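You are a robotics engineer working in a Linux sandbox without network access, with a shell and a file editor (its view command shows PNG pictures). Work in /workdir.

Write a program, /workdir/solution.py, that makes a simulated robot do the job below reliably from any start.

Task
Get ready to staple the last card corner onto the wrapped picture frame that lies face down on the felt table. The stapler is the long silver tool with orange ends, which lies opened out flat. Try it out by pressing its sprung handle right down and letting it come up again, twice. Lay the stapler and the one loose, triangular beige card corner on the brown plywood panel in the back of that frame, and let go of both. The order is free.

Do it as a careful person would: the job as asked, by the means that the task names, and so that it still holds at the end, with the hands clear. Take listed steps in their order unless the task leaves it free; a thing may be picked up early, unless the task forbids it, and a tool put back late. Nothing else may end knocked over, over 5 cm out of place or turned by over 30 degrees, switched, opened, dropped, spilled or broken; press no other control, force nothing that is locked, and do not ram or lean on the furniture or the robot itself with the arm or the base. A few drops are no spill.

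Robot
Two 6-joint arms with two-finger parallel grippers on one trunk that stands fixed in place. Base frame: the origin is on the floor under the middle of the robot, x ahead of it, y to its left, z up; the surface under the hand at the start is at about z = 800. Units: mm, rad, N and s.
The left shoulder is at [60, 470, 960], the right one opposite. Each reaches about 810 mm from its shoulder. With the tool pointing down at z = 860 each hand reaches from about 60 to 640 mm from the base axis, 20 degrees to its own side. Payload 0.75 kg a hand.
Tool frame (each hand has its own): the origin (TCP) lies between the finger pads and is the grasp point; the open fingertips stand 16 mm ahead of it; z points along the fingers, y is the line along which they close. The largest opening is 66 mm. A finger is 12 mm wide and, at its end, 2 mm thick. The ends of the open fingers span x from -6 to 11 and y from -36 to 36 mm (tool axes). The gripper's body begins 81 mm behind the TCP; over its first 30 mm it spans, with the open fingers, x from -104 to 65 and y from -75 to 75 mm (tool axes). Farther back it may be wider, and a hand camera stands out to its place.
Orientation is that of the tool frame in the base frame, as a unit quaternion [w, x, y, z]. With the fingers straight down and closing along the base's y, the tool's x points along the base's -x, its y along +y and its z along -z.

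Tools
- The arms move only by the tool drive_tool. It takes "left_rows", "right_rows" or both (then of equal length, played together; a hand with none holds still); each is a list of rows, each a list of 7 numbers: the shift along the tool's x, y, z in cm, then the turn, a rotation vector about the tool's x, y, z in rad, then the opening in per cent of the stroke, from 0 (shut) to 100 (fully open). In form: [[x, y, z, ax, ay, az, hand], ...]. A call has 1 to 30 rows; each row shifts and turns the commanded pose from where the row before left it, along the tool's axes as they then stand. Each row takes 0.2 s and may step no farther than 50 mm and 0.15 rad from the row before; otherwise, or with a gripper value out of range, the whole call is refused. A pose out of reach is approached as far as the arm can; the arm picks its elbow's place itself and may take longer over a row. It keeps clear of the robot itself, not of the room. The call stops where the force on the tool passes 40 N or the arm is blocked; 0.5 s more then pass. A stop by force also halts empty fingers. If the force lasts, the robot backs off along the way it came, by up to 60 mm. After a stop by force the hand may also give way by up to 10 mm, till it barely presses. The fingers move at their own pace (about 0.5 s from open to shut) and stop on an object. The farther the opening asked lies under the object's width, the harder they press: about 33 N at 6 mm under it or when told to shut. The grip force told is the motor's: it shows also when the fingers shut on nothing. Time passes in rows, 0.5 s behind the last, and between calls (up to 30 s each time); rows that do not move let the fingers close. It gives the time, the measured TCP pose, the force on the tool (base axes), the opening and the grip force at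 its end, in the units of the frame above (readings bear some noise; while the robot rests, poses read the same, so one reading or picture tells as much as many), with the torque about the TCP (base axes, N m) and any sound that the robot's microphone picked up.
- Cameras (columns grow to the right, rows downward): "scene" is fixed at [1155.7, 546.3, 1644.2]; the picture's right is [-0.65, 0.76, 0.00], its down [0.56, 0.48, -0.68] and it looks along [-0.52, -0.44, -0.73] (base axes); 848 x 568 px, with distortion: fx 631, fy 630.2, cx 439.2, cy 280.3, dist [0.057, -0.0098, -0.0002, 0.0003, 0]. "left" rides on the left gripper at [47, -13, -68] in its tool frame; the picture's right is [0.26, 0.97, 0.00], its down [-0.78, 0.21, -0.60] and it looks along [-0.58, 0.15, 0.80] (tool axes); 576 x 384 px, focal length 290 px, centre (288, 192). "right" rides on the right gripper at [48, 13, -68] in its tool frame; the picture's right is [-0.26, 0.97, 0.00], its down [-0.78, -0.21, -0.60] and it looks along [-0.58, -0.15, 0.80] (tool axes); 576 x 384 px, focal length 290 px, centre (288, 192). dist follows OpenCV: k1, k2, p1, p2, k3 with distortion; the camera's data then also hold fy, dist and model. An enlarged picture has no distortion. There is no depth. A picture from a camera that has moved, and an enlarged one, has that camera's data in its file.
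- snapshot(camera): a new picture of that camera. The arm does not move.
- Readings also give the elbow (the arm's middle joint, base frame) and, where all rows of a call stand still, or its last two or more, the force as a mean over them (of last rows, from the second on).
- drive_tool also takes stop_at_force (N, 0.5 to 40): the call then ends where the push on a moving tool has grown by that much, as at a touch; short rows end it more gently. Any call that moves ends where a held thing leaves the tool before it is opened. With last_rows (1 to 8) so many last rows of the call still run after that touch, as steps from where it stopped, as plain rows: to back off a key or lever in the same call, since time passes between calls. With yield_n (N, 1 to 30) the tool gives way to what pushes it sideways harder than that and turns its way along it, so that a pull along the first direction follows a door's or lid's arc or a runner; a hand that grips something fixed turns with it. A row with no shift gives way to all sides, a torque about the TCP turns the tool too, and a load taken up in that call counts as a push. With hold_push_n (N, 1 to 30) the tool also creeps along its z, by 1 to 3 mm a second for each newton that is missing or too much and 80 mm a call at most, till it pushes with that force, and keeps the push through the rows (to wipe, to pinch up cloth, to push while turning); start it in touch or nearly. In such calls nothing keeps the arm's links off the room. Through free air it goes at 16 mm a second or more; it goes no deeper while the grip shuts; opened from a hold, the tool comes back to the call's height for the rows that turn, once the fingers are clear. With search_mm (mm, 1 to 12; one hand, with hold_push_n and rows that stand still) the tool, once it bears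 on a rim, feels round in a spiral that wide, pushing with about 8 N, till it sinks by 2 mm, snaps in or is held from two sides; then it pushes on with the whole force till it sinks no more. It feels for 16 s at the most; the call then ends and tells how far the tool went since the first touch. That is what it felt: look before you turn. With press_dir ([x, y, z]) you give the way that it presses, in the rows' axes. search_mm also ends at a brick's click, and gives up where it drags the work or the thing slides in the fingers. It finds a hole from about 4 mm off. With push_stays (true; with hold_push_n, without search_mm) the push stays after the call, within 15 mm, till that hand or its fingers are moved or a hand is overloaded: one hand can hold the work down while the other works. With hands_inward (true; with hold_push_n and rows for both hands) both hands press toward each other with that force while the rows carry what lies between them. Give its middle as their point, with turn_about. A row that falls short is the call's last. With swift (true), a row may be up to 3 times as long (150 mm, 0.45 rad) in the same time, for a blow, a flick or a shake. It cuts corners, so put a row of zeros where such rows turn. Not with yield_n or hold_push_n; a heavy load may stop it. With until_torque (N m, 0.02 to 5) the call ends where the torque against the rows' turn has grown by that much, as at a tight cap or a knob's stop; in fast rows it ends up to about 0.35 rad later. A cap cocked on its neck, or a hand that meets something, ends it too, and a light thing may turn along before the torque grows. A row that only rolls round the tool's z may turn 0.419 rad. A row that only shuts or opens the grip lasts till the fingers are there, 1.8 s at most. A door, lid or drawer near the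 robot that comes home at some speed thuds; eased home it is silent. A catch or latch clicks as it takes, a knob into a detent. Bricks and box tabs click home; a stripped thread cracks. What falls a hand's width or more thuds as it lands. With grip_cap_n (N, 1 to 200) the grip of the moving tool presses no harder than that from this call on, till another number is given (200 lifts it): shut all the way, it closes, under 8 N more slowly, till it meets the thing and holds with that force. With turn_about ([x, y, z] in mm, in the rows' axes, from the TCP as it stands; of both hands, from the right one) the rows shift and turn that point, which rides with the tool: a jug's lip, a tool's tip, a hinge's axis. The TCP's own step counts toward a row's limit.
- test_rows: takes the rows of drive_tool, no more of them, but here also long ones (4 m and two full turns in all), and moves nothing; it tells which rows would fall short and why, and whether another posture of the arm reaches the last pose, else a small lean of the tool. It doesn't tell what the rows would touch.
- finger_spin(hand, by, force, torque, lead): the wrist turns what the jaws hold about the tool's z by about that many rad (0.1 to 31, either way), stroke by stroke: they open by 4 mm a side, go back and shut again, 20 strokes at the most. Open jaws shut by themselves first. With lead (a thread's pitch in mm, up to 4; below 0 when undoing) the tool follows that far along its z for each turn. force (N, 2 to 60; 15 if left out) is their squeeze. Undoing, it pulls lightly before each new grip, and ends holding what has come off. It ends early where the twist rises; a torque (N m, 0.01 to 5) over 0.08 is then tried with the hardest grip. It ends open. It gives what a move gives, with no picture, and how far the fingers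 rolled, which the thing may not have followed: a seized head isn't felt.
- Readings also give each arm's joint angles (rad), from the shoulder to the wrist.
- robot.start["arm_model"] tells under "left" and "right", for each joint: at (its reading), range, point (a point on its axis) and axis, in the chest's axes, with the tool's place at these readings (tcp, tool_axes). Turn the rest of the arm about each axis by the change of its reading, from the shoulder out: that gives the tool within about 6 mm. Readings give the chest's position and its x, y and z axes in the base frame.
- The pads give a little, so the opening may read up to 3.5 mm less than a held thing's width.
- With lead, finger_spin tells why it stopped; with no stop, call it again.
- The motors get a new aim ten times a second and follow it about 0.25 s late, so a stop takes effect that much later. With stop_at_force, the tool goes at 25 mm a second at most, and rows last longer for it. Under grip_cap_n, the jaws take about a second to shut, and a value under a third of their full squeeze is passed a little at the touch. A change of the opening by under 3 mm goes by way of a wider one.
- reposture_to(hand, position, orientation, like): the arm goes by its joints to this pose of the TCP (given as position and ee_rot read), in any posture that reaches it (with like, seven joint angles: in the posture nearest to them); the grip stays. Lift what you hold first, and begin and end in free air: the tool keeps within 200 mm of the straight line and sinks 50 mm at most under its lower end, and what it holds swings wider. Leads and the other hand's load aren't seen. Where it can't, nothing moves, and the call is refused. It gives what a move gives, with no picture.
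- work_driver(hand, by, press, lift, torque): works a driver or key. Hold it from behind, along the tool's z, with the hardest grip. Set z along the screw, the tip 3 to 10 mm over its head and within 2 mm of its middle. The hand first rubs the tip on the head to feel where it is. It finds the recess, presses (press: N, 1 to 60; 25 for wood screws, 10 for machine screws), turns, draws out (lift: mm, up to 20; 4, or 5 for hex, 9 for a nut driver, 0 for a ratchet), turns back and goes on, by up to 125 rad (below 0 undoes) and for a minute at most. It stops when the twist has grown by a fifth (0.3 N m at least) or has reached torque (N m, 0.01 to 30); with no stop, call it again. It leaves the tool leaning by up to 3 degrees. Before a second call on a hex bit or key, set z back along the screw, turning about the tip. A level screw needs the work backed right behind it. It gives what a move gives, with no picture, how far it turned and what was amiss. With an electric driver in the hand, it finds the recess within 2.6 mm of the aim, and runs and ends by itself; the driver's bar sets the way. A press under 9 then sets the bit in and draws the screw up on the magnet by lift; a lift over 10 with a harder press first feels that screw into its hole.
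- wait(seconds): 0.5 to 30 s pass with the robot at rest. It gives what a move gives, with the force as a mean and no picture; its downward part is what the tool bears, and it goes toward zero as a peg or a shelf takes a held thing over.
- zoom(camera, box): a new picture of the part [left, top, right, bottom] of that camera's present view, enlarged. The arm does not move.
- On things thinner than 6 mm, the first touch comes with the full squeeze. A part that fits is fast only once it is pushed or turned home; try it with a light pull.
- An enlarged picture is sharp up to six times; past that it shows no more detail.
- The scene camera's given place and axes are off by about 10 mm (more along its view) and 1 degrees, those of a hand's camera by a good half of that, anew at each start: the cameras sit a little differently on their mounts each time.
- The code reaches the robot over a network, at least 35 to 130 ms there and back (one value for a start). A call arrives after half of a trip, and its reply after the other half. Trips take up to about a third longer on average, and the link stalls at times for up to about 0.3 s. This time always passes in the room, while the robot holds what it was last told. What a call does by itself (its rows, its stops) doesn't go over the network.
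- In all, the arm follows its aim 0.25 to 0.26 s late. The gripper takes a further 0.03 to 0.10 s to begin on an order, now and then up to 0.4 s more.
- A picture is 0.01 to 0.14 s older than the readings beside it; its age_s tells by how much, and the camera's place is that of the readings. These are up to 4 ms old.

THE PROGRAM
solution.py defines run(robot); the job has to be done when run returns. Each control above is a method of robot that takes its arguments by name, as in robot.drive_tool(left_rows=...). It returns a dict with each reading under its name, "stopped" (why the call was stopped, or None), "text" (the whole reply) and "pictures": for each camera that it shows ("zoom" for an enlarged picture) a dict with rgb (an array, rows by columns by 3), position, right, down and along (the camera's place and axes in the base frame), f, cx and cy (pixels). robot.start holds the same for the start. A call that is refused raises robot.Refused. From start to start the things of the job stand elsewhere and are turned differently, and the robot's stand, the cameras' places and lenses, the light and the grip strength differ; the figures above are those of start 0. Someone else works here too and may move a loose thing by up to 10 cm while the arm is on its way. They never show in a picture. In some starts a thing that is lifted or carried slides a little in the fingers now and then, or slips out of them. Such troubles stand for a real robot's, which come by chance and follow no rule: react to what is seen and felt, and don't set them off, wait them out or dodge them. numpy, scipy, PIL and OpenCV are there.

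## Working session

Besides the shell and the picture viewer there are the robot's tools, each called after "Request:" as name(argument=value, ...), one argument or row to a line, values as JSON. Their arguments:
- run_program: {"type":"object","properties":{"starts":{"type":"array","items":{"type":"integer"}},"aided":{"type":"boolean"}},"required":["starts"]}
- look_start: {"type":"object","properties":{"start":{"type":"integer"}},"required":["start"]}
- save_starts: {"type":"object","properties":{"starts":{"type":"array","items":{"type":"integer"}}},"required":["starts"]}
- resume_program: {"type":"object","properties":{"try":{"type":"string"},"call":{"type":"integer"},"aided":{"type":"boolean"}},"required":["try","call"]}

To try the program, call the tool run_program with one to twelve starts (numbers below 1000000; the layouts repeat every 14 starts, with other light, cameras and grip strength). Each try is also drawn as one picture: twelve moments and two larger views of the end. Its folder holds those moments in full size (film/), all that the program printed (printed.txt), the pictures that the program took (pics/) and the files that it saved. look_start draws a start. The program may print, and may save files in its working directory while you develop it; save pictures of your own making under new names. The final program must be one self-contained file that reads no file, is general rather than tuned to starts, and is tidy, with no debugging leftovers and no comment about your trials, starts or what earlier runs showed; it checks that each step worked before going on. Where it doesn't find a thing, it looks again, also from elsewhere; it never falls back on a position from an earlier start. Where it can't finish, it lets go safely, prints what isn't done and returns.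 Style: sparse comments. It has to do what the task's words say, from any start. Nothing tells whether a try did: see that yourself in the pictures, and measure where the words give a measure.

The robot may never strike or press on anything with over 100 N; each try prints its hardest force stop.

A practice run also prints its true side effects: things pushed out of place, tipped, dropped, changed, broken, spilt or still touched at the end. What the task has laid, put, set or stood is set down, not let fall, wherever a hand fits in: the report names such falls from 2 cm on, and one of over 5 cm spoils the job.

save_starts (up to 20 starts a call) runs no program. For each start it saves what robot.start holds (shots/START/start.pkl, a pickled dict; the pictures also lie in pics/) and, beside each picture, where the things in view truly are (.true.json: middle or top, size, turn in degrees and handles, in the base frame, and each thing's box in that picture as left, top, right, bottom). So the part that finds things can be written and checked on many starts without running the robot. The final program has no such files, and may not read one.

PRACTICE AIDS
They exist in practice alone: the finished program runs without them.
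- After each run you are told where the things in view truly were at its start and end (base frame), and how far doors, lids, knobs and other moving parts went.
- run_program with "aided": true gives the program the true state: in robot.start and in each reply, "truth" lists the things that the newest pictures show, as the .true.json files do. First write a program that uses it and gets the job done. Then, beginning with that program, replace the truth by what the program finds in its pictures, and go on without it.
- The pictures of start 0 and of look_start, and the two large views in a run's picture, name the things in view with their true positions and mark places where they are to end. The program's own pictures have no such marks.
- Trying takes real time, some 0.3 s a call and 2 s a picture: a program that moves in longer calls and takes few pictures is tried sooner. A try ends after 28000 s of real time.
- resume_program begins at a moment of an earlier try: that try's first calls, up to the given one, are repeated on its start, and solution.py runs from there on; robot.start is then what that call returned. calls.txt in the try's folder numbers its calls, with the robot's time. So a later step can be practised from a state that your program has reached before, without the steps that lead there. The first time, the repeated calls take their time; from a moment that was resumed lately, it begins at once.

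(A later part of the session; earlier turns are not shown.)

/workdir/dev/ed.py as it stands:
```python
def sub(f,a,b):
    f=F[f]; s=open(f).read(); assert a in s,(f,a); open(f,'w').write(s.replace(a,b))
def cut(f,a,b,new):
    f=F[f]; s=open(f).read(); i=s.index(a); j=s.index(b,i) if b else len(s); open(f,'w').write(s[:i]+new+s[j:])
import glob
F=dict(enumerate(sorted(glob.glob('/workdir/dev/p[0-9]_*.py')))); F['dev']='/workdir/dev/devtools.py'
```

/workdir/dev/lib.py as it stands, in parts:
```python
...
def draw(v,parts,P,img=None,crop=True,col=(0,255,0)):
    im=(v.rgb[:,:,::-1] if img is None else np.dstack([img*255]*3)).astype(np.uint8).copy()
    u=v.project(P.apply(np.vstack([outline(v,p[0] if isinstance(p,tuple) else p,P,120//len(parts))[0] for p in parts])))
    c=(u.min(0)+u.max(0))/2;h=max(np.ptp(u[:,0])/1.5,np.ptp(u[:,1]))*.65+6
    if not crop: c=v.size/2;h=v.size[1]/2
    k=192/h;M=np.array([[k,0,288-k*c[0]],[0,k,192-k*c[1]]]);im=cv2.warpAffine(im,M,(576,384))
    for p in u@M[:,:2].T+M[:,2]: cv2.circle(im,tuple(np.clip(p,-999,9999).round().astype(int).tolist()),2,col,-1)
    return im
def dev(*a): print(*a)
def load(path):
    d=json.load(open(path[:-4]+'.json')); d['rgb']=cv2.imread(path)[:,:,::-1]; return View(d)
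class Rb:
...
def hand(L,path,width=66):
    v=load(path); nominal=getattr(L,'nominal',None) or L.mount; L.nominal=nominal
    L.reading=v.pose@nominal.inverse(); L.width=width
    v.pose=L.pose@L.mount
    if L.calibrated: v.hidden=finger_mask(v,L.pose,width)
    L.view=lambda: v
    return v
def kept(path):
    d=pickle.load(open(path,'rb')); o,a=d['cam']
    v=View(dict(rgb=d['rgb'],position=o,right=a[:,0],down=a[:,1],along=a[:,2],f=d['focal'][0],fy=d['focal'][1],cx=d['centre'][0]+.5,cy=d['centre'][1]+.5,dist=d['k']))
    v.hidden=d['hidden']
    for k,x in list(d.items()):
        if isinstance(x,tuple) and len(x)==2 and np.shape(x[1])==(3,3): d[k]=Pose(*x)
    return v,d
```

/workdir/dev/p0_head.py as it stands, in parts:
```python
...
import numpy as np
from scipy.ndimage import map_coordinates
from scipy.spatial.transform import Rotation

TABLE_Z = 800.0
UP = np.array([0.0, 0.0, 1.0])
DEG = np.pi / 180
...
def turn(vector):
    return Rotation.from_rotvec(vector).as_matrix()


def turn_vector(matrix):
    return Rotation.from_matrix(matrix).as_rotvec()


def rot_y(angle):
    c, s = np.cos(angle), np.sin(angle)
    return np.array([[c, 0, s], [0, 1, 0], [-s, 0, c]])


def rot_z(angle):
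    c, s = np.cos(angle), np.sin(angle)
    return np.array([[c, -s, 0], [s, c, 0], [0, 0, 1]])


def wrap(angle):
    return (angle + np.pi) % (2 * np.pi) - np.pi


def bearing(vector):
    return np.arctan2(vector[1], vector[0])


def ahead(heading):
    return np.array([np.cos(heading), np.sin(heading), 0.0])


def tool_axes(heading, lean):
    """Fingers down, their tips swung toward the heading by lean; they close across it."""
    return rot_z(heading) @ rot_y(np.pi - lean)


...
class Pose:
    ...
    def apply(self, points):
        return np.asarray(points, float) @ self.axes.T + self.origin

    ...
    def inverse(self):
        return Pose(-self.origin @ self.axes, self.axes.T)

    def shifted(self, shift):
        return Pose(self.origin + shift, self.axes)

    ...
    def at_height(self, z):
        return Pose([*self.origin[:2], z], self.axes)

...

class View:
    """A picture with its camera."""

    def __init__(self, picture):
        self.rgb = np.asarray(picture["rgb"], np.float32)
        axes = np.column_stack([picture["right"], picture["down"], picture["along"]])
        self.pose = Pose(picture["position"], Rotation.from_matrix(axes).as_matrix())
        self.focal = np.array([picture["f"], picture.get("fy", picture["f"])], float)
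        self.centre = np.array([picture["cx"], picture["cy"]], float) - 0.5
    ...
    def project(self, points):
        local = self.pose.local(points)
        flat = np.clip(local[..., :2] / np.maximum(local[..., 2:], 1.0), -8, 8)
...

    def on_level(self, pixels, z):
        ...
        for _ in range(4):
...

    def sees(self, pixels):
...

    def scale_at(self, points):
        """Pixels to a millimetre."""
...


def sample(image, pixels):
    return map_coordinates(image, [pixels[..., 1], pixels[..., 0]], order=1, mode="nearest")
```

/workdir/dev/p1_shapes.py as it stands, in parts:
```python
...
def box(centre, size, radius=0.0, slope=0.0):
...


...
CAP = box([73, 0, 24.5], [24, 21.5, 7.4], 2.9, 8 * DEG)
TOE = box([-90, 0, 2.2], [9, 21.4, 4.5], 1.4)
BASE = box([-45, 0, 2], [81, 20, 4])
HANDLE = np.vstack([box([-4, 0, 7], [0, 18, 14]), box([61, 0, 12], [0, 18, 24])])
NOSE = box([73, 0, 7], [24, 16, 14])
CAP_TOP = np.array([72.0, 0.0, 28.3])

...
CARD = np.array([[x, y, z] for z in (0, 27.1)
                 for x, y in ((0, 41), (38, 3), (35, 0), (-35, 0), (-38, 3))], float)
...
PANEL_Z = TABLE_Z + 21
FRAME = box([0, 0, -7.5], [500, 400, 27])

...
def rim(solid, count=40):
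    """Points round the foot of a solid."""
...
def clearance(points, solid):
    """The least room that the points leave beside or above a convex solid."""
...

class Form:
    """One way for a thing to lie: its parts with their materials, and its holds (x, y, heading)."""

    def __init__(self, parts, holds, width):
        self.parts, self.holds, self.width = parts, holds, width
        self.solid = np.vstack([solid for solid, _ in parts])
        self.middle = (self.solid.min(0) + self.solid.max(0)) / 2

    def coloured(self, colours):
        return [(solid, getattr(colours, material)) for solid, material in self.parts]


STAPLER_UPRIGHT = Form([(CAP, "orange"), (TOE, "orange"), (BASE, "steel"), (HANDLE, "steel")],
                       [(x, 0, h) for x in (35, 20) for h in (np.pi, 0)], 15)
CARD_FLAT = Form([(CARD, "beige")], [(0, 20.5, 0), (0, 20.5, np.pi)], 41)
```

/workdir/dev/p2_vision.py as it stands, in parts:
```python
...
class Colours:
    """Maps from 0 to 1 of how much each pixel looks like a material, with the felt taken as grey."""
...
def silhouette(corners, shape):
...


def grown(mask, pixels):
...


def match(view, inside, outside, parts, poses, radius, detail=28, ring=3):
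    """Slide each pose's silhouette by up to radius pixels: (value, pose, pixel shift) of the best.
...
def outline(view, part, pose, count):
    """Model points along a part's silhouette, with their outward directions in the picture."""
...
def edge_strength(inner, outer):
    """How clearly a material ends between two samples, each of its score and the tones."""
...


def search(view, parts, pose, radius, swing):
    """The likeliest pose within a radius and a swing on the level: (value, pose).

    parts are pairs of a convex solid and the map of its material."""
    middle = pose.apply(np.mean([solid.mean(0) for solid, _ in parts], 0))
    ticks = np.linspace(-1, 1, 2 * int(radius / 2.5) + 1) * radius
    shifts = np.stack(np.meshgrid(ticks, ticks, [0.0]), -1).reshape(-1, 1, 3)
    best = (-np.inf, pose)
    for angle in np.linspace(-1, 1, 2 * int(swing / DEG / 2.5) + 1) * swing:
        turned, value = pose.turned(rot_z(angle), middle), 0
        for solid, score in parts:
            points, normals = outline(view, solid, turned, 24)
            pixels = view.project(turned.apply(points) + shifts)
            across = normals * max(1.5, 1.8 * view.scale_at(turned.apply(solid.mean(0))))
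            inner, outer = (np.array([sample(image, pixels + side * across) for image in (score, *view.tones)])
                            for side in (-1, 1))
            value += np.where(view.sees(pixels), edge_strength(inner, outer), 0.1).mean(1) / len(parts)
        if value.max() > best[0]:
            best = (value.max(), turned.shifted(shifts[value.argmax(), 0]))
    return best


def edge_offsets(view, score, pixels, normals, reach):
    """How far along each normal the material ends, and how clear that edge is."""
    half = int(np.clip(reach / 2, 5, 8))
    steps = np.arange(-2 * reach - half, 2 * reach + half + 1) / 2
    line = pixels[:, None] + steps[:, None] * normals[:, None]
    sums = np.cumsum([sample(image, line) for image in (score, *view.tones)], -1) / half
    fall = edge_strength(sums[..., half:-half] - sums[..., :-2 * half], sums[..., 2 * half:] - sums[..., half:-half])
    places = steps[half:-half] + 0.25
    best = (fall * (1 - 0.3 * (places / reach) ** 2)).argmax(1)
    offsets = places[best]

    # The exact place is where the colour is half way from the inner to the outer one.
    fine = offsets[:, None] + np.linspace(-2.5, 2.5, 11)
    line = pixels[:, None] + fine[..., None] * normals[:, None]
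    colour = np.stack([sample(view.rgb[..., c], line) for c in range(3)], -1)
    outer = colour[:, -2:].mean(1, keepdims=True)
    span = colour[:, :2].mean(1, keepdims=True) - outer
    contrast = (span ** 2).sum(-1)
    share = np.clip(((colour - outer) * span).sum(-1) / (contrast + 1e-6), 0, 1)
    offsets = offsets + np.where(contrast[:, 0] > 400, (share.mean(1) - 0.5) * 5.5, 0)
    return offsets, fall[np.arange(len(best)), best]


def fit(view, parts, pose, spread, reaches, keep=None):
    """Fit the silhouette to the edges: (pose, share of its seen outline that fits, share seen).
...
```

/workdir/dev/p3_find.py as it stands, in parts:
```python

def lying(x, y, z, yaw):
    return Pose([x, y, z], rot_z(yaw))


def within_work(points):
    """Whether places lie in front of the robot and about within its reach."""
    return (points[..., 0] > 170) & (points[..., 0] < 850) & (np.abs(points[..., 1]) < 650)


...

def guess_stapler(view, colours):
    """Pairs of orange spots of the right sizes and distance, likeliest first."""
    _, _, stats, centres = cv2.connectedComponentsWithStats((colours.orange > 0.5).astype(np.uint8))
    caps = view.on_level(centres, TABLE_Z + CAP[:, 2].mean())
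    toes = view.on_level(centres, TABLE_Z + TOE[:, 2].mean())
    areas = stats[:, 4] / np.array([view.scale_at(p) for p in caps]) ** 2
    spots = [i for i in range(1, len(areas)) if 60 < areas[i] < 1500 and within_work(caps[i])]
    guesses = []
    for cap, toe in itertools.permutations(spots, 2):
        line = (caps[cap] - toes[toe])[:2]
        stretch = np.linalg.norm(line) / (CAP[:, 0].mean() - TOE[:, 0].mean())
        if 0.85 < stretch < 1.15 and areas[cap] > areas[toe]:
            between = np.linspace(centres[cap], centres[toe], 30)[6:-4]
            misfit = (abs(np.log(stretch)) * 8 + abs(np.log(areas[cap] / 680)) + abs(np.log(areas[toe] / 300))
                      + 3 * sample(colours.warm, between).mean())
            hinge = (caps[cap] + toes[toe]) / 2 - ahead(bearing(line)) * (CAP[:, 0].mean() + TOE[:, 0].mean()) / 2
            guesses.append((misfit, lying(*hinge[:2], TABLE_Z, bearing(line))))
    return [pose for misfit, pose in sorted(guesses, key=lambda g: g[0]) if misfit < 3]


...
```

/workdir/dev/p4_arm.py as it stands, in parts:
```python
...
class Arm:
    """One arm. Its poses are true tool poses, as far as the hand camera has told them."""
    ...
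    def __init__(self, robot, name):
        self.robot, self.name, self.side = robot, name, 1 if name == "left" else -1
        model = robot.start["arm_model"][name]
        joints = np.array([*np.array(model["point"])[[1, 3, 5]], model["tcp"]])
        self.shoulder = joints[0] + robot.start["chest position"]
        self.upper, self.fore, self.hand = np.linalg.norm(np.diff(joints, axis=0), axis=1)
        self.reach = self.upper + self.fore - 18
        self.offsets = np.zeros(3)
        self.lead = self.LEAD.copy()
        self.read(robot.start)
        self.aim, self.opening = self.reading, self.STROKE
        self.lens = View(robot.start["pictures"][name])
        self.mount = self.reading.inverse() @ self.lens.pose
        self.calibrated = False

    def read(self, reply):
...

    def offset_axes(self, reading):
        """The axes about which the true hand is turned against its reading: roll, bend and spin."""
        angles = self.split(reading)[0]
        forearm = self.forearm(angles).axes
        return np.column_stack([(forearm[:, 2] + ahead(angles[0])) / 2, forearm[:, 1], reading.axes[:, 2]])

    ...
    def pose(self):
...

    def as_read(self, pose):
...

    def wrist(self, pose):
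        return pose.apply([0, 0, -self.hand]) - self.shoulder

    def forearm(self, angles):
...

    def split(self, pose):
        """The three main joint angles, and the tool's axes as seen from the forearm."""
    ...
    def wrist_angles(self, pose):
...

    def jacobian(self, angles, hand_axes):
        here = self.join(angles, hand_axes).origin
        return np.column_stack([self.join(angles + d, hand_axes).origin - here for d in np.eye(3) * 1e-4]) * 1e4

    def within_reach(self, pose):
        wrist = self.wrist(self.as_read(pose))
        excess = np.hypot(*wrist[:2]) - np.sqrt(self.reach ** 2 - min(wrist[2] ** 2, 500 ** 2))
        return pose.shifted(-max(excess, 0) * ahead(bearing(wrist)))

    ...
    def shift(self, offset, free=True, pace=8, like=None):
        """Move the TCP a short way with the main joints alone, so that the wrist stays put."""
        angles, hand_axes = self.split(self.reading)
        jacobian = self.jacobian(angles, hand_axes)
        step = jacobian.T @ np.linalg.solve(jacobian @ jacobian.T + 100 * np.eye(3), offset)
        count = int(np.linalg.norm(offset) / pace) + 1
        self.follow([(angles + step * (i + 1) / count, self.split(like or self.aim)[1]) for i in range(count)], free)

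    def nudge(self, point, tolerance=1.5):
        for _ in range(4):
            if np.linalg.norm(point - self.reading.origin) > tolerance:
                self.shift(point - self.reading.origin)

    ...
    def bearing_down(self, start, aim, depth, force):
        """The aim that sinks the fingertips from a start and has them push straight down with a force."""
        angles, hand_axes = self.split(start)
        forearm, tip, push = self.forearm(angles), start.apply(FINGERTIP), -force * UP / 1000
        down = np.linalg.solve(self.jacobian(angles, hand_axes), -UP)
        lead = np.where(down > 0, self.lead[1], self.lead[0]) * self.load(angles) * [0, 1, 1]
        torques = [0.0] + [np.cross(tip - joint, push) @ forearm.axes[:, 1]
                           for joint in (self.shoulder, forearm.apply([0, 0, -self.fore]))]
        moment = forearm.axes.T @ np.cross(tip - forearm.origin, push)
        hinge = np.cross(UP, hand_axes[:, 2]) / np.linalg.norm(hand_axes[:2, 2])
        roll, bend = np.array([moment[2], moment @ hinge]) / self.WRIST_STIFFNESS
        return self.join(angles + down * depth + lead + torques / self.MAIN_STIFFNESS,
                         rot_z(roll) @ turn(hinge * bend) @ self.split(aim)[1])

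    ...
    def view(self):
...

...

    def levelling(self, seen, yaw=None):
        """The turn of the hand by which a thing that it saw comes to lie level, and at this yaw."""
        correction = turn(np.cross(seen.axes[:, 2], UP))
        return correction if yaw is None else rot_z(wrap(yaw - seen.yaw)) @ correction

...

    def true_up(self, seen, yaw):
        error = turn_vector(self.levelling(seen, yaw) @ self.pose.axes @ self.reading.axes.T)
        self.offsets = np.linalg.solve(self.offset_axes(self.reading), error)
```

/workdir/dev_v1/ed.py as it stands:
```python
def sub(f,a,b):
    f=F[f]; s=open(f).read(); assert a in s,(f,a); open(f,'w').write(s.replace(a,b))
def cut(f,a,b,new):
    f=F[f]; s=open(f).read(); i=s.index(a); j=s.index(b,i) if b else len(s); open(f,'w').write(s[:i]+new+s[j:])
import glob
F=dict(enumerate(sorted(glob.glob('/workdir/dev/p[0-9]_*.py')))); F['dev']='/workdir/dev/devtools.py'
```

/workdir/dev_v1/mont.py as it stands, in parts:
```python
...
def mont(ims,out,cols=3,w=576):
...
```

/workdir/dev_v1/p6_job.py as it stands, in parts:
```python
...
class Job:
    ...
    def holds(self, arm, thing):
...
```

View /workdir/tmp/a.png

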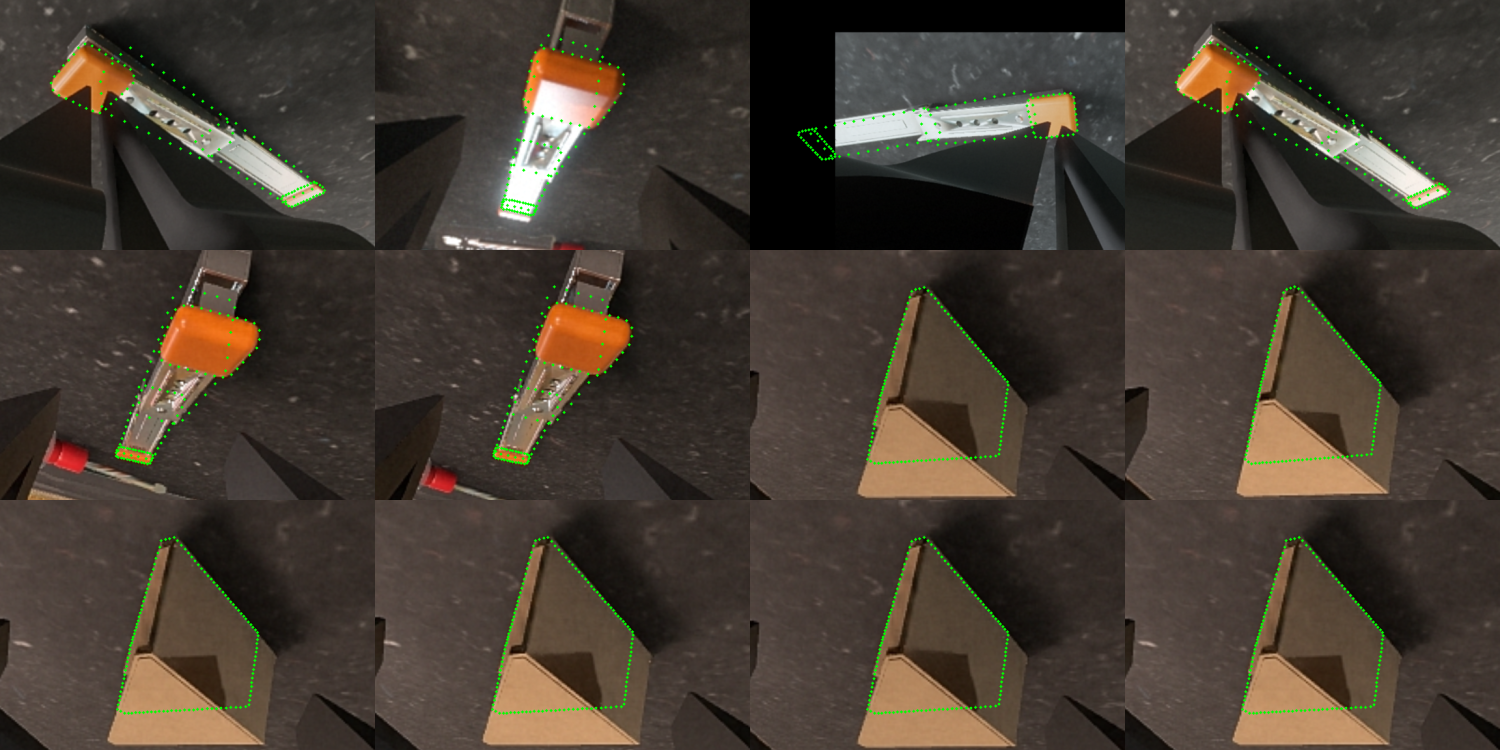

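```bash
cd /workdir && python3 - <<'EOF'
exec(open('/workdir/dev/ed.py').read())
cut(2,'def search(','def edge_offsets','''def search(view, parts, pose, radius, rise, swing):
    """The likeliest pose within a radius, a rise (mm) and a swing (degrees): (value, pose).

    parts are pairs of a convex solid and the map of its material."""
    def ticks(limit, step):
        return np.arange(-(limit // step), limit // step + 1) * step

    middle = pose.apply(np.mean([solid.mean(0) for solid, _ in parts], 0))
    shifts = np.stack(np.meshgrid(ticks(radius, 3), ticks(radius, 3), ticks(rise, 4)), -1).reshape(-1, 1, 3)
    best = (-np.inf, pose)
    for angle in ticks(swing, 3):
        turned, value = pose.turned(rot_z(angle * DEG), middle), 0
        for solid, score in parts:
            points, normals = outline(view, solid, turned, 20)
            pixels = view.project(turned.apply(points) + shifts)
            across = normals * max(1.5, 2 * view.scale_at(turned.apply(solid.mean(0))))
            inner, outer = (np.array([sample(image, pixels + side * across) for image in (score, *view.tones)])
                            for side in (-1, 1))
            value += np.where(view.sees(pixels), edge_strength(inner, outer), 0.1).mean(1) / len(parts)
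        if value.max() > best[0]:
            best = (value.max(), turned.shifted(shifts[value.argmax(), 0]))
    return best


''')
cut(0,'def sample(',None,'''def sample(image, pixels):
    grid = np.asarray(pixels, np.float32).reshape(-1, pixels.shape[-2], 2)
    values = cv2.remap(image, grid, None, cv2.INTER_LINEAR, borderMode=cv2.BORDER_REPLICATE)
    return values.reshape(pixels.shape[:-1])


''')
sub(0,'from scipy.ndimage import map_coordinates\n','')
EOF
cat > dev/t14.py <<'EOF'
from lib import *
import re
from multiprocessing import Pool
cv2.setNumThreads(1)
def one(f):
    v,d=kept(f)
    if not d['true'] or d['true'][4]>1: return None
    form=STAPLER_UPRIGHT if d['thing']=='stapler' else CARD_FLAT
    parts=form.coloured(Colours(v)); T=lying(*d['true'][:4]); t0=time.time()
    val,S=search(v,parts,T,18,16,6)
    Q,q,s=fit(v,parts,S,(4,4,4,.7,.7,2),(12,6,3,3))
    ref=CAP_TOP if d['thing']=='stapler' else form.middle
    off=np.array(re.findall(r'panel found.*\[(.*)\]',open(f.rsplit('/',1)[0]+'/dev.txt').read())[-1].split(),float)*DEG
    return dict(f=f,name=d['thing'],q=q,val=val,e=Q.apply(ref)-T.apply(ref),p=T.apply(ref),dy=wrap(Q.yaw-T.yaw)/DEG,tool=(d['tool'].origin,d['tool'].axes),off=off,t=time.time()-t0)
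fs=[f for t in ('confirm','inspect') for f in sorted(glob.glob(f'/workdir/runs/011*/v*_{t}.pkl'))]
R=[r for r in Pool(2).map(one,fs) if r]
pickle.dump(R,open('/workdir/tmp/errs.pkl','wb'))
print(len(R),np.mean([r['t'] for r in R]))
for n in ('stapler','card corner'): print(n,np.percentile([r['q'] for r in R if r['name']==n],[0,5,10,50]).round(2).tolist(),np.percentile([r['val'] for r in R if r['name']==n],[0,5,10,50]).round(2).tolist())
EOF
cat > dev/t15.py <<'EOF'
from lib import *
R=sorted(pickle.load(open('/workdir/tmp/errs.pkl','rb')),key=lambda r:r['f'])
L=Arm(Rb(0),'left')
def J(reading):
    a,h=L.split(reading); F=L.forearm(a)
    hinge=F.axes@np.cross(UP,h[:,2]); hinge/=np.linalg.norm(hinge)
    ax=[(UP,L.shoulder),(F.axes[:,1],L.shoulder),(F.axes[:,1],F.apply([0,0,-L.fore])),(F.axes[:,2],F.origin),(hinge,F.origin),(reading.axes[:,2],F.origin)]
    return np.array([np.r_[np.cross(w,reading.origin-p),w] for w,p in ax]).T
import itertools
for run,G in itertools.groupby(R,key=lambda r:r['f'].split('/')[3]):
    G=[g for g in G if g['q']>.4]; U=[]
    for g in G:
        if all(np.linalg.norm(g['tool'][0]-u['tool'][0])>25 for u in U): U.append(g)
    if len(U)<4: continue
    A=[];b=[]
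    for g in U:
        L.offsets=g['off']; T=Pose(*g['tool']); rd=L.as_read(T); j=J(rd); w=turn_vector(T.axes@rd.axes.T); r=g['p']-rd.origin
        e0=g['e']-np.cross(w,r)   # error with raw reading
        A.append(np.vstack([j[:3]+np.cross(j[3:].T,r).T,j[5]*150])); b.append(np.r_[-e0,-(g['dy']*DEG-w[2])*150])
    A=np.vstack(A);b=np.concatenate(b)
    x=np.linalg.solve(A.T@A+np.eye(6)*(2/.05)**2,A.T@b); res=(b-A@x).reshape(-1,4)
    E=np.array([g['e'] for g in U])
    print(run[-2:],len(U),'off',U[0]['off']/DEG,'now rms',np.sqrt((E**2).mean(0)),'max',np.abs(E).max().round(),'fit',x/DEG,'rms',np.sqrt((res**2).mean(0)))
EOF
cd dev; python3 t14.py; python3 t15.py
```

```text
186 0.1312744386734501
stapler [0.0, 0.46, 0.47, 0.6] [0.1, 0.25, 0.29, 0.46]
card corner [0.6, 0.74, 0.89, 0.97] [0.65, 0.69, 0.73, 0.95]
14 4 off [-5.5 -2.7  0.1] now rms [3.2 8.1 1.9] max 15.0 fit [ 1.9 -0.1 -0.9 -5.1  0.1  2.8] rms [ 2.3  8.   1.1 10. ]
15 15 off [ 4.1 -0.2  3.5] now rms [3.9 4.7 5.5] max 12.0 fit [-1.   0.6 -0.8  3.5  0.1  2.1] rms [1.8 3.3 4.4 1. ]
16 7 off [-2.1 -2.6 -3.8] now rms [3.7 4.9 6.3] max 16.0 fit [-0.2 -1.   0.8 -1.4 -1.5 -4. ] rms [2.1 2.7 4.5 2.5]
17 7 off [ 2.9  0.3 -2.3] now rms [1.7 3.4 2. ] max 8.0 fit [-0.7  0.7 -0.9  2.3  0.4 -2.9] rms [0.5 0.3 0.5 0.3]
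18 11 off [-1.5 -0.8 -1.5] now rms [5.2 2.2 5.2] max 12.0 fit [-0.2 -0.4 -0.1 -0.7  0.1 -1.1] rms [4.6 2.3 3.4 1.5]
20 11 off [-1.6  1.   0.5] now rms [1.9 5.1 1.3] max 12.0 fit [ 0.4  0.1 -0.  -0.9  0.7 -0.5] rms [2.3 1.9 1.  1.1]
22 8 off [-0.4  0.4 -0.5] now rms [2.1 1.7 4.5] max 12.0 fit [ 0.1 -0.4  0.4 -0.  -0.2 -2. ] rms [1.5 1.  4.3 1.2]
24 4 off [ 2.3 -0.1  0.6] now rms [14.3  5.9  9.4] max 21.0 fit [-2.3 -3.6  5.5  6.1 -2.7 -2.4] rms [6.7 4.9 5.5 3.8]
25 10 off [-0.   0.3 -1. ] now rms [3.2 1.6 5.9] max 16.0 fit [-0.2 -0.6  0.7  0.3 -0.1 -1.7] rms [2.5 0.9 5.5 2.6]
27 6 off [-3.1 -0.9 -0.5] now rms [2.2 2.6 5.1] max 11.0 fit [ 0.7 -0.3 -0.  -2.9 -0.2  0.1] rms [1.3 0.8 4.  4.1]
```

```bash
cd /workdir/dev && python3 - <<'EOF'
exec(open('/workdir/dev/ed.py').read())
sub(2,"turned, value = pose.turned(rot_z(angle * DEG), middle), 0","turned, value = pose.turned(rot_z(angle * DEG), middle), -np.linalg.norm(shifts[:, 0], axis=1) / 400")
EOF
sed -i 's/(4,4,4,.7,.7,2),(12,6,3,3)/(6,6,6,1,1,2),(12,6,3,3)/' t14.py; python3 t14.py; cat >> t15.py <<'EOF'
    if run[-2:] in sys.argv[1:]:
        for g,r in zip(U,res):
            T=Pose(*g['tool']); print('   ',g['f'][-16:-8],g['name'][:4],T.origin.round(),(L.wrist_angles(T)/DEG).round(),g['e'],round(g['dy'],1),r)
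EOF
python3 t15.py 15
```

```text
186 0.1287063334577827
stapler [0.0, 0.46, 0.48, 0.61] [0.1, 0.23, 0.26, 0.45]
card corner [0.62, 0.77, 0.89, 0.98] [0.62, 0.66, 0.69, 0.95]
14 4 off [-5.5 -2.7  0.1] now rms [2.1 7.  2.7] max 12.0 fit [ 1.5 -0.2 -0.7 -4.3 -0.1  2.1] rms [ 1.2  7.1  2.1 10.3]
15 15 off [ 4.1 -0.2  3.5] now rms [4.  4.4 4.8] max 13.0 fit [-1.2  0.5 -0.5  3.8 -0.2  1.6] rms [1.3 2.9 3.7 0.9]
    v002_ins stap [397. 226. 995.] [-4. 81. -1.] [-5.6 -2.2  0.8] -0.2 [ 0.8  1.5  0.2 -0.5]
    v003_ins stap [377. 200. 998.] [-4. 81. -5.] [-5.  -2.1  0.6] -0.2 [ 0.3  1.6  0.6 -0.5]
    v004_con stap [351. 137. 870.] [-5. 63. -1.] [-1.5  0.6  0.9] 0.2 [-1.5 -0.2  1.1 -0.1]
    v009_ins stap [374. 137. 906.] [ -4.  70. -74.] [-2.2  1.8  2.8] -0.1 [-1.  -1.5 -1.   0. ]
    v014_ins stap [521. 310. 919.] [-5. 73.  5.] [-3.7 -1.2 -1. ] -0.4 [0.5 0.9 1.9 0.6]
    v015_ins stap [472. 289. 900.] [-4. 68.  6.] [-3.8 -0.6  0.8] -0.6 [ 0.6 -0.3  0.1  1.6]
    v016_ins stap [442. 243. 942.] [-4. 75.  2.] [-3.7 -1.5  1.2] -0.5 [-0.1  0.8  0.   0.9]
    v017_ins stap [425. 168. 904.] [ -4.  72. -64.] [-2.   1.6  2.5] -0.7 [-1.1 -1.5 -0.5  1.5]
    v018_con stap [402. 158. 866.] [  43.   56. -110.] [-1.1 12.6 -2.8] 0.6 [-2.6 -2.3 -1.8  0.9]
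    v025_ins card [322.   4. 903.] [-4. 80. -3.] [-2.1  3.5  5. ] -0.2 [-0.2 -2.3 -2.6 -0.5]
    v026_ins card [301. -22. 910.] [-4. 84. -6.] [-1.9  2.9  5. ] -0.2 [ 0.  -1.8 -2.2 -0.7]
    v027_ins card [348.  -5. 909.] [-4. 86. 44.] [ -5.7  -8.1 -10.1] -0.3 [ 3.7  9.5 12.6 -0.6]
    v028_con card [351.  -6. 854.] [-53.  46.  87.] [ 8.9  1.4 10.7] 0.2 [-0.5 -0.5 -3.1  0.9]
    v029_ins card [285.  -2. 896.] [-4. 79. -3.] [-1.9  2.8  5.1] 0.1 [-0.4 -1.7 -2.6 -1. ]
    v035_ins card [289.  34. 899.] [-4. 74.  0.] [-2.8  3.8  4.9] 0.3 [-0.  -2.7 -2.8 -1.3]
16 7 off [-2.1 -2.6 -3.8] now rms [3.2 4.6 5. ] max 11.0 fit [ 0.2 -0.9  0.7 -1.8 -1.3 -3.2] rms [1.7 3.4 3.  0.9]
17 7 off [ 2.9  0.3 -2.3] now rms [1.6 3.4 1.9] max 8.0 fit [-0.7  0.6 -0.9  2.3  0.4 -2.9] rms [0.5 0.3 0.4 0.3]
18 11 off [-1.5 -0.8 -1.5] now rms [5.  2.1 4.9] max 12.0 fit [-0.2 -0.3 -0.1 -0.7  0.1 -1.2] rms [4.6 2.1 3.3 1.5]
20 11 off [-1.6  1.   0.5] now rms [1.9 5.1 1.3] max 12.0 fit [ 0.4  0.1 -0.  -0.9  0.7 -0.5] rms [2.3 1.9 0.9 1.1]
22 8 off [-0.4  0.4 -0.5] now rms [1.9 1.5 2.9] max 8.0 fit [ 0.1 -0.2  0.3  0.1 -0.1 -2.1] rms [0.9 0.7 2.9 1.2]
24 4 off [ 2.3 -0.1  0.6] now rms [6.7 4.4 1.3] max 10.0 fit [-1.6 -2.3  4.7  4.9 -3.9 -0.6] rms [2.  1.9 2.1 7. ]
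25 10 off [-0.   0.3 -1. ] now rms [1.6 1.6 2.3] max 5.0 fit [-0.1 -0.1  0.1  0.2  0.2 -2.1] rms [1.3 0.6 2.2 1.5]
27 6 off [-3.1 -0.9 -0.5] now rms [1.5 2.9 2. ] max 5.0 fit [ 0.7 -0.2  0.1 -2.9 -0.6 -0.9] rms [0.5 0.4 0.7 0.8]
```

```bash
cd /workdir/dev && sed -n '1,9p' t15.py > t16.py && cat >> t16.py <<'EOF'
D=[]
for run,G in itertools.groupby(R,key=lambda r:r['f'].split('/')[3]):
    G=[g for g in G if g['q']>(.42 if g['name']=='stapler' else .85) and abs(g['dy'])<3.5]; U=[]
    for g in G:
        if all(np.linalg.norm(g['tool'][0]-u['tool'][0])>25 for u in U): U.append(g)
    if len(U)<2: continue
    hand(L,sorted(glob.glob(f'/workdir/runs/{run}/pics/*left.png'))[1]); cal=L.reading; w0=L.offset_axes(cal)@U[0]['off']
    rows=[]
    for g in U:
        L.offsets=g['off']; T=Pose(*g['tool']); rd=L.as_read(T); j=J(rd); w=turn_vector(T.axes@rd.axes.T); r=g['p']-rd.origin
        rows.append((j[:3]+np.cross(j[3:].T,r).T,g['e']-np.cross(w,r),g['e'],abs(L.wrist_angles(T)[0])>.4))
    D.append((run,J(cal),w0,rows))
E=np.array([r[2] for d in D for r in d[3]]); rolled=np.array([r[3] for d in D for r in d[3]])
rms=lambda E:np.sqrt((E**2).mean(0))
print('now',rms(E),rms(E[rolled]),np.abs(E[rolled]).max(0),rolled.sum())
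for rad,z,lean in [(400,860,0),(500,860,0),(600,860,0),(400,1050,0),(500,1000,0),(500,900,20),(600,900,20)]:
    N=J(Pose([*(L.shoulder+rad*ahead(0))[:2],z],tool_axes(0,lean*DEG)))[:3]
    E=np.array([r[1]+r[0]@np.linalg.solve(np.vstack([N,d[1][3:]]),np.r_[0,0,0,d[2]]) for d in D for r in d[3]])
    print(rad,z,lean,rms(E),rms(E[rolled]),np.abs(E[rolled]).max(0),E.mean(0))
EOF
python3 t16.py
```

```text
now [3.2 3.6 3.5] [2.9 6.5 4.5] [ 7.7 12.6 11.3] 10
400 860 0 [4.4 3.2 2.9] [4.2 4.4 2.7] [ 8.1 10.3  4.3] [ 0.2  0.3 -0.5]
500 860 0 [3.8 3.6 3.2] [3.5 5.4 2.9] [ 8.  13.2  5. ] [ 0.   0.4 -0.7]
600 860 0 [10.8 15.2  7. ] [12.8 23.6  7.6] [31.1 67.  18.1] [-2.9  3.7 -1.8]
400 1050 0 [5.4 3.8 2.9] [5.6 4.9 2.7] [10.7 11.7  4.5] [ 0.2  0.4 -0.2]
500 1000 0 [3.9 4.2 3. ] [3.8 6.3 2.9] [ 9.  16.2  4.8] [-0.1  0.7 -0.5]
500 900 20 [3.5 3.6 3.6] [3.  4.8 3. ] [ 6.2 10.   5.5] [ 0.2  0.2 -0.9]
600 900 20 [3.4 4.2 4. ] [3.2 6.4 3.5] [ 7.4 15.6  6.3] [-0.1  0.6 -1.1]
```

```bash
cd /workdir/dev && sed -i '/^for rad,z,lean/,$d' t16.py && cat >> t16.py <<'EOF'
for noms in ([(400,860,0)],[(450,860,0)],[(350,860,0),(550,860,0)],[(450,860,15)],[(500,860,15)]):
  for sp in (2,5):
   for main in (.4,1):
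    N=np.vstack([J(Pose([*(L.shoulder+rad*ahead(0))[:2],z],tool_axes(0,lean*DEG)))[:3] for rad,z,lean in noms])
    pr=np.diag(1/(np.array([main,main,main,2.5,2.5,2.5])*DEG))
    E=np.array([r[1]+r[0]@np.linalg.lstsq(np.vstack([N/sp,pr,d[1][3:]/(.2*DEG)]),np.r_[np.zeros(len(N)+6),d[2]/(.2*DEG)],rcond=None)[0] for d in D for r in d[3]])
    print(noms,sp,main,rms(E),rms(E[rolled]),np.abs(E[rolled]).max(0))
EOF
python3 t16.py
```

```text
now [3.2 3.6 3.5] [2.9 6.5 4.5] [ 7.7 12.6 11.3] 10
[(400, 860, 0)] 2 0.4 [3.8 3.5 3. ] [3.2 3.5 2.4] [7.5 6.6 3.9]
[(400, 860, 0)] 2 1 [4.2 2.9 2.9] [3.8 3.6 2.5] [7.1 7.3 4.1]
[(400, 860, 0)] 5 0.4 [4.7 5.6 3. ] [4.5 5.3 2.4] [7.5 9.7 3.8]
[(400, 860, 0)] 5 1 [4.1 3.6 2.9] [3.5 3.5 2.4] [9.  6.7 3.9]
[(450, 860, 0)] 2 0.4 [3.8 3.4 3. ] [3.2 3.4 2.4] [7.6 6.5 3.9]
[(450, 860, 0)] 2 1 [4. 3. 3.] [3.6 3.7 2.6] [6.7 7.5 4.2]
[(450, 860, 0)] 5 0.4 [4.6 5.5 3. ] [4.4 5.1 2.4] [7.6 9.5 3.8]
[(450, 860, 0)] 5 1 [4.1 3.6 2.9] [3.6 3.4 2.4] [9.1 6.6 3.9]
[(350, 860, 0), (550, 860, 0)] 2 0.4 [3.8 3.  3.1] [3.2 3.3 2.5] [6.9 6.3 4. ]
[(350, 860, 0), (550, 860, 0)] 2 1 [4. 3. 3.] [3.5 3.9 2.6] [6.9 8.3 4.4]
[(350, 860, 0), (550, 860, 0)] 5 0.4 [4.2 4.7 3. ] [3.8 4.4 2.4] [7.9 8.  3.8]
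[(350, 860, 0), (550, 860, 0)] 5 1 [4.1 3.1 2.9] [3.5 3.2 2.5] [8.4 6.1 3.9]
[(450, 860, 15)] 2 0.4 [3.9 4.2 3.4] [3.4 4.1 2.6] [6.9 7.3 4.6]
[(450, 860, 15)] 2 1 [3.6 3.6 3.5] [3.1 4.1 2.8] [6.  6.7 4.9]
[(450, 860, 15)] 5 0.4 [4.9 5.9 3.1] [4.7 5.4 2.4] [ 7.3 10.1  3.9]
[(450, 860, 15)] 5 1 [4.1 4.3 3.1] [3.6 4.1 2.5] [8.3 7.3 4.1]
[(500, 860, 15)] 2 0.4 [3.8 4.1 3.4] [3.3 4.  2.6] [7.1 7.  4.6]
[(500, 860, 15)] 2 1 [3.6 3.6 3.5] [3.1 4.1 2.8] [5.8 6.8 5. ]
[(500, 860, 15)] 5 0.4 [4.8 5.7 3.1] [4.6 5.3 2.4] [7.5 9.8 3.9]
[(500, 860, 15)] 5 1 [4.1 4.2 3.2] [3.6 4.  2.5] [8.4 7.  4.2]
```

```bash
cd /workdir/dev && python3 - <<'EOF'
exec(open('/workdir/dev/ed.py').read())
# ---- arm model
sub(4,'self.offsets = np.zeros(3)','self.offsets = np.zeros(6)')
cut(4,'    def offset_axes','    def wrist(self','''    def twists(self, pose):
        """How each of the six joints shifts and turns the tool."""
        angles, hand_axes = self.split(pose)
        forearm = self.forearm(angles)
        across, hinge = forearm.axes[:, 1], forearm.axes @ ahead(bearing(hand_axes[:, 2]) + np.pi / 2)
        axes = np.array([UP, across, across, forearm.axes[:, 2], hinge, pose.axes[:, 2]])
        points = np.array([self.shoulder] * 2 + [forearm.apply([0, 0, -self.fore])] + [forearm.origin] * 3)
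        return np.hstack([np.cross(axes, pose.origin - points), axes]).T

    def offset(self, pose, offsets):
        shift, rotation = (self.twists(pose) @ offsets).reshape(2, 3)
        return Pose(pose.origin + shift, turn(rotation) @ pose.axes)

    @property
    def pose(self):
        return self.offset(self.reading, self.offsets)

    def as_read(self, pose):
        return self.offset(pose, -self.offsets)

''')
cut(4,'    def jacobian','    def within_reach','')
sub(4,'jacobian = self.jacobian(angles, hand_axes)','jacobian = self.twists(self.reading)[:3, :3]')
sub(4,'np.linalg.solve(self.jacobian(angles, hand_axes), -UP)','np.linalg.solve(self.twists(start)[:3, :3], -UP)')
sub(4,'''            if np.linalg.norm(point - self.reading.origin) > tolerance:
                self.shift(point - self.reading.origin)''','''            if np.linalg.norm(point - self.pose.origin) > tolerance:
                self.shift(point - self.pose.origin)''')
cut(4,'    def levelling',None,'''    def true_up(self, seen, yaw):
        """Take the joint offsets by which a thing just seen lies level at this yaw; gives its pose then.

        Of all such offsets these shift a hand that points down at the table least."""
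        relative = self.pose.inverse() @ seen
        error = turn_vector(rot_z(yaw) @ relative.axes.T @ self.reading.axes.T)
        usual = [self.twists(Pose(self.shoulder + [x, 0, -100], tool_axes(0, 0)))[:3] / 2 for x in (350, 550)]
        sizes = np.diag(1 / DEG / np.array([0.5, 0.5, 0.5, 2.5, 2.5, 2.5]))
        self.offsets = np.linalg.lstsq(np.vstack([1000 * self.twists(self.reading)[3:], *usual, sizes]),
                                       np.r_[1000 * error, np.zeros(12)], rcond=None)[0]
        return lying(*self.pose.apply(relative.origin), yaw)
''')
# ---- shapes
cut(3,'\n\ndef lying','def within_work','# ---------------------------------------------------------------- finding things\n\n')
sub(0,'class View:','''def lying(x, y, z, yaw):
    return Pose([x, y, z], rot_z(yaw))


class View:''')
cut(1,'class Form:',None,'''class Form:
    """One way for a thing to lie: its parts with their materials, and its holds (x, y) of some width."""

    def __init__(self, parts, holds, width):
        self.parts, self.holds, self.width = parts, holds, width
        self.solid = np.vstack([solid for solid, _ in parts])
        self.middle = (self.solid.min(0) + self.solid.max(0)) / 2
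        self.foot = rim(self.solid)

    def coloured(self, colours):
        return [(solid, getattr(colours, material)) for solid, material in self.parts]

    def settled(self, pose, supports):
        """The pose in which it comes to rest there: on the table, on a support or leaning on one."""
        level = lying(*pose.origin[:2], 0, pose.yaw)
        ground = np.full(len(self.foot), TABLE_Z)
        for solid in supports:
            ground = np.maximum(ground, solid[:, 2].max() * (clearance(level.apply(self.foot)[:, None], solid) < 0))
        slopes = np.linspace(-0.5, 0.5, 101)
        heights = (ground - slopes[:, None] * self.foot[:, 0]).max(1)
        lowest = (heights + slopes * self.holds[-1][0]).argmin()
        return level @ Pose(heights[lowest] * UP, rot_y(-np.arctan(slopes[lowest])))


STAPLER_UPRIGHT = Form([(CAP, "orange"), (TOE, "orange"), (BASE, "steel"), (HANDLE, "steel")], [(35, 0), (20, 0)], 15)
CARD_FLAT = Form([(CARD, "beige")], [(0, 20.5)], 41)


''')
sub(1,'NOSE = box([73, 0, 7], [24, 16, 14])\n','')
sub(1,'FRAME = box([0, 0, -7.5], [500, 400, 27])','FRAME = box([0, 0, -8.5], [500, 400, 25])')
cut(3,'def guess_stapler',None,'''def guess_stapler(view, colours, form, supports):
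    """Poses that fit pairs of orange spots, likeliest first."""
    _, _, stats, centres = cv2.connectedComponentsWithStats((colours.orange > 0.55).astype(np.uint8))
    places = view.on_level(centres, TABLE_Z + 20)
    areas = stats[:, 4] / view.scale_at(places) ** 2
    spots = [i for i in range(1, len(areas)) if 40 < areas[i] < 1500 and within_work(places[i])]
    ends = np.array([solid.mean(0) for solid, _ in form.parts[:2]])
    guesses = []
    for cap, toe in itertools.permutations(spots, 2):
        warmth = 1 - sample(colours.steel, np.linspace(centres[cap], centres[toe], 30)[6:-4]).mean()
        if 100 < np.linalg.norm(places[cap] - places[toe]) < 240 and warmth < 0.7:
            options = []
            for lifts in ((0, 0), (24, 24), (0, 25), (0, 45), (25, 0)):
                seen = np.array([view.on_level(centres[i], TABLE_Z + z) for i, z in zip((cap, toe), ends[:, 2] + lifts)])
                yaw = bearing(seen[0] - seen[1]) - bearing(ends[0] - ends[1])
                pose = form.settled(lying(*(seen.mean(0) - rot_z(yaw) @ ends.mean(0)), yaw), supports)
                options.append((np.linalg.norm(pose.apply(ends) - seen) + sum(lifts) / 10, pose))
            error, pose = min(options, key=lambda o: o[0])
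            misfit = error / 10 + abs(np.log(areas[cap] / 680)) + abs(np.log(areas[toe] / 230)) / 2 + 2 * warmth
            guesses.append((misfit, pose))
    return [pose for misfit, pose in sorted(guesses, key=lambda g: g[0])[:4] if misfit < 3.5]


def guess_card(view, colours, form, supports):
    """Poses at which a card corner's silhouette covers a beige patch, likeliest first."""
    cell = int(np.clip((view.pose.origin[2] - TABLE_Z) / 4, 40, 100))
    rows, columns = np.nonzero((cv2.blur(colours.beige, (5, 5)) > 0.6) & (view.hidden == 0))
    spots = view.on_level(np.column_stack([columns, rows]), TABLE_Z + 13)[:, :2]
    guesses = []
    for x, y in np.unique(np.round(spots[within_work(spots)] / cell), axis=0) * cell:
        level = form.settled(lying(x, y, 0, 0), supports).origin[2]
        radius = 0.75 * cell * view.scale_at([x, y, level])
        poses = [lying(x, y, level, yaw) @ lying(*-form.middle[:2], 0, 0) for yaw in np.arange(0, 360, 15) * DEG]
        value, pose, shift = match(view, colours.beige, 1 - colours.beige, [form.solid], poses, radius)
        pixel = view.project(pose.apply(form.middle)) + shift
        for _ in range(3):
            middle = pose.apply(form.middle)
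            pose = form.settled(pose.shifted(view.on_level(pixel, middle[2]) - middle), supports)
        guesses.append((value, pose))
    apart = []
    for value, pose in sorted(guesses, key=lambda g: -g[0]):
        if value > 0.45 and all(np.linalg.norm(pose.origin - other.origin) > 15 for other in apart):
            apart.append(pose)
    return apart[:6]


def refine(view, colours, form, guess, supports, radius=15, swing=9):
    """The best fit near a guess: (rating from 0 to 1, pose)."""
    parts, rest = form.coloured(colours), form.settled(guess, supports)
    value, pose = search(view, parts, rest, radius, 4, swing)
    again = form.settled(pose, supports)
    if np.abs(again.apply(form.foot) - rest.apply(form.foot))[:, 2].max() > 3:
        value, pose = search(view, parts, again, radius, 4, 3)
    pitch = 1 if is_level(pose) else 4
    pose, quality, seen = fit(view, parts, pose, (6, 6, 4, pitch, pitch, 4), (12, 6, 3, 3))
    refine.detail = (round(float(value), 2), round(float(quality), 2), round(float(seen), 2), fit.detail)  #DEV
    return (value + quality * min(1, seen / 0.8)) / 2, pose


def is_level(pose):
    return pose.axes[2, 2] > np.cos(4 * DEG)


class Clutter:
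    """What a picture shows on the table besides bare felt, as a map of distances from it."""

    CELL = 4.0

    def __init__(self, view, known):
        self.corner = np.array([100.0, -700.0])
        grid = np.stack(np.meshgrid(np.arange(200), np.arange(350)), -1) * self.CELL + self.corner
        pixels = view.project(np.dstack([grid, np.full(grid.shape[:2], TABLE_Z + 8)]))
        light = (cv2.blur(view.light, (2, 2)) * 40).astype(np.uint8)
        odd = (light - cv2.medianBlur(light, 41).astype(np.float32) > 12) | (cv2.blur(Colours(view).warm, (3, 3)) > 0.6)
        odd = odd.astype(np.uint8) & ~grown(silhouette([view.project(solid) for solid in known], odd.shape), 12)
        self.odd = odd  #DEV
        bare = cv2.blur(sample(odd.astype(np.float32), pixels), (5, 5)) < 0.15
        self.room = cv2.distanceTransform(bare.astype(np.uint8), cv2.DIST_L2, 3) * self.CELL

    def room_at(self, points):
        return sample(self.room, (points[..., :2] - self.corner) / self.CELL).min(-1)


''')
EOF
cat > t17.py <<'EOF'
from lib import *
from multiprocessing import Pool
cv2.setNumThreads(1)
def one(f):
    v,d=kept(f)
    if not d['true']: return None
    st=d['thing']=='stapler'
    form=STAPLER_UPRIGHT if st else CARD_FLAT
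    c=Colours(v); T=lying(*d['true'][:4]); t0=time.time()
    sup=[d['panel'].at_height(PANEL_Z).apply(FRAME)]
    if '011_start24' in f and st: sup.append(lying(334,64,800,-109*DEG).apply(CARD))
    out=[]
    for i,g in enumerate([d['pose']]+(guess_stapler if st else guess_card)(v,c,form,sup)):
        r,Q=refine(v,c,form,g,sup); out.append((r,i,np.abs(Q.apply(form.solid)-T.apply(form.solid))[:,:2].max(),refine.detail,draw(v,form.parts,Q)))
    return f,d['thing'],out,time.time()-t0
fs=[f for t in sys.argv[1].split(',') for f in sorted(glob.glob(f'/workdir/runs/{sys.argv[2]}/v*_{t}.pkl'))]
R=[r for r in Pool(2).map(one,fs) if r]
show=[]
for name in ('stapler','card corner'):
    A=[r for r in R if r[1]==name]
    if not A: continue
    good=sorted([(max(o for o in r[2] if o[2]<20),r[0]) for r in A if any(o[2]<20 for o in r[2])],key=lambda g:g[0][0])
    bad=sorted([(max(o for o in r[2] if o[2]>=20),r[0],max([o[0] for o in r[2] if o[2]<20]+[0])) for r in A if any(o[2]>=20 for o in r[2])],key=lambda g:-g[0][0])
    print(name,len(A),'time %.1f'%np.mean([r[3] for r in A]),'good pct',np.percentile([g[0][0] for g in good],[0,5,25,50]).round(2).tolist(),'missing',[r[0][23:-12] for r in A if not any(o[2]<20 for o in r[2])][:12],'unguessed',[r[0][23:31] for r in A if not any(o[2]<20 and o[1] for o in r[2])][:12])
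    for g in good[:3]+bad[:3]: print('  ',g[1][23:-4],'r %.2f i %d err %d'%g[0][:3],g[0][3],*np.round(g[2:],2)); show.append(g[0][4])
mont(show,'/workdir/tmp/a.png',6,260)
EOF
python3 t17.py inspect,laid '011*'
```

```text
stapler 114 time 0.3 good pct [0.46, 0.47, 0.51, 0.56] missing ['14/v006', '14/v015', '14/v020', '14/v025', '14/v030', '14/v035', '14/v040', '14/v049', '15/v014', '22/v005'] unguessed ['14/v006_', '14/v015_', '14/v020_', '14/v025_', '14/v030_', '14/v035_', '14/v040_', '14/v049_', '15/v014_', '22/v005_', '15/v024_', '16/v021_']
   14/v012_inspect r 0.46 i 1 err 3 (0.44, 0.47, 1.0, [1.0, 0.6, 0.2, 0.1])
   18/v004_inspect r 0.46 i 1 err 2 (0.44, 0.64, 0.59, [0.9, 0.9, 0.2, 0.1])
   14/v042_inspect r 0.46 i 1 err 4 (0.46, 0.46, 1.0, [1.0, 0.7, 0.1, 0.1])
   25/v002_inspect r 0.43 i 2 err 148 (0.39, 0.47, 1.0, [0.3, 0.7, 0.7, 0.2]) 0.67
   25/v011_inspect r 0.43 i 2 err 182 (0.35, 0.51, 1.0, [0.4, 0.6, 0.7, 0.3]) 0.71
   25/v006_inspect r 0.43 i 2 err 182 (0.35, 0.51, 1.0, [0.4, 0.7, 0.7, 0.2]) 0.73
card corner 35 time 0.8 good pct [0.66, 0.72, 0.91, 0.95] missing [] unguessed []
   18/v034_laid r 0.66 i 0 err 5 (0.6, 0.73, 1.0, [0.7])
   22/v028_laid r 0.70 i 0 err 5 (0.64, 0.75, 1.0, [0.8])
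   15/v046_laid r 0.73 i 1 err 5 (0.65, 0.82, 1.0, [0.8])
   16/v029_laid r 0.83 i 2 err 177 (0.73, 0.94, 1.0, [0.9]) 0.76
   15/v046_laid r 0.80 i 2 err 182 (0.68, 0.92, 1.0, [0.9]) 0.73
   25/v035_laid r 0.80 i 2 err 189 (0.67, 0.93, 1.0, [0.9]) 0.79
```

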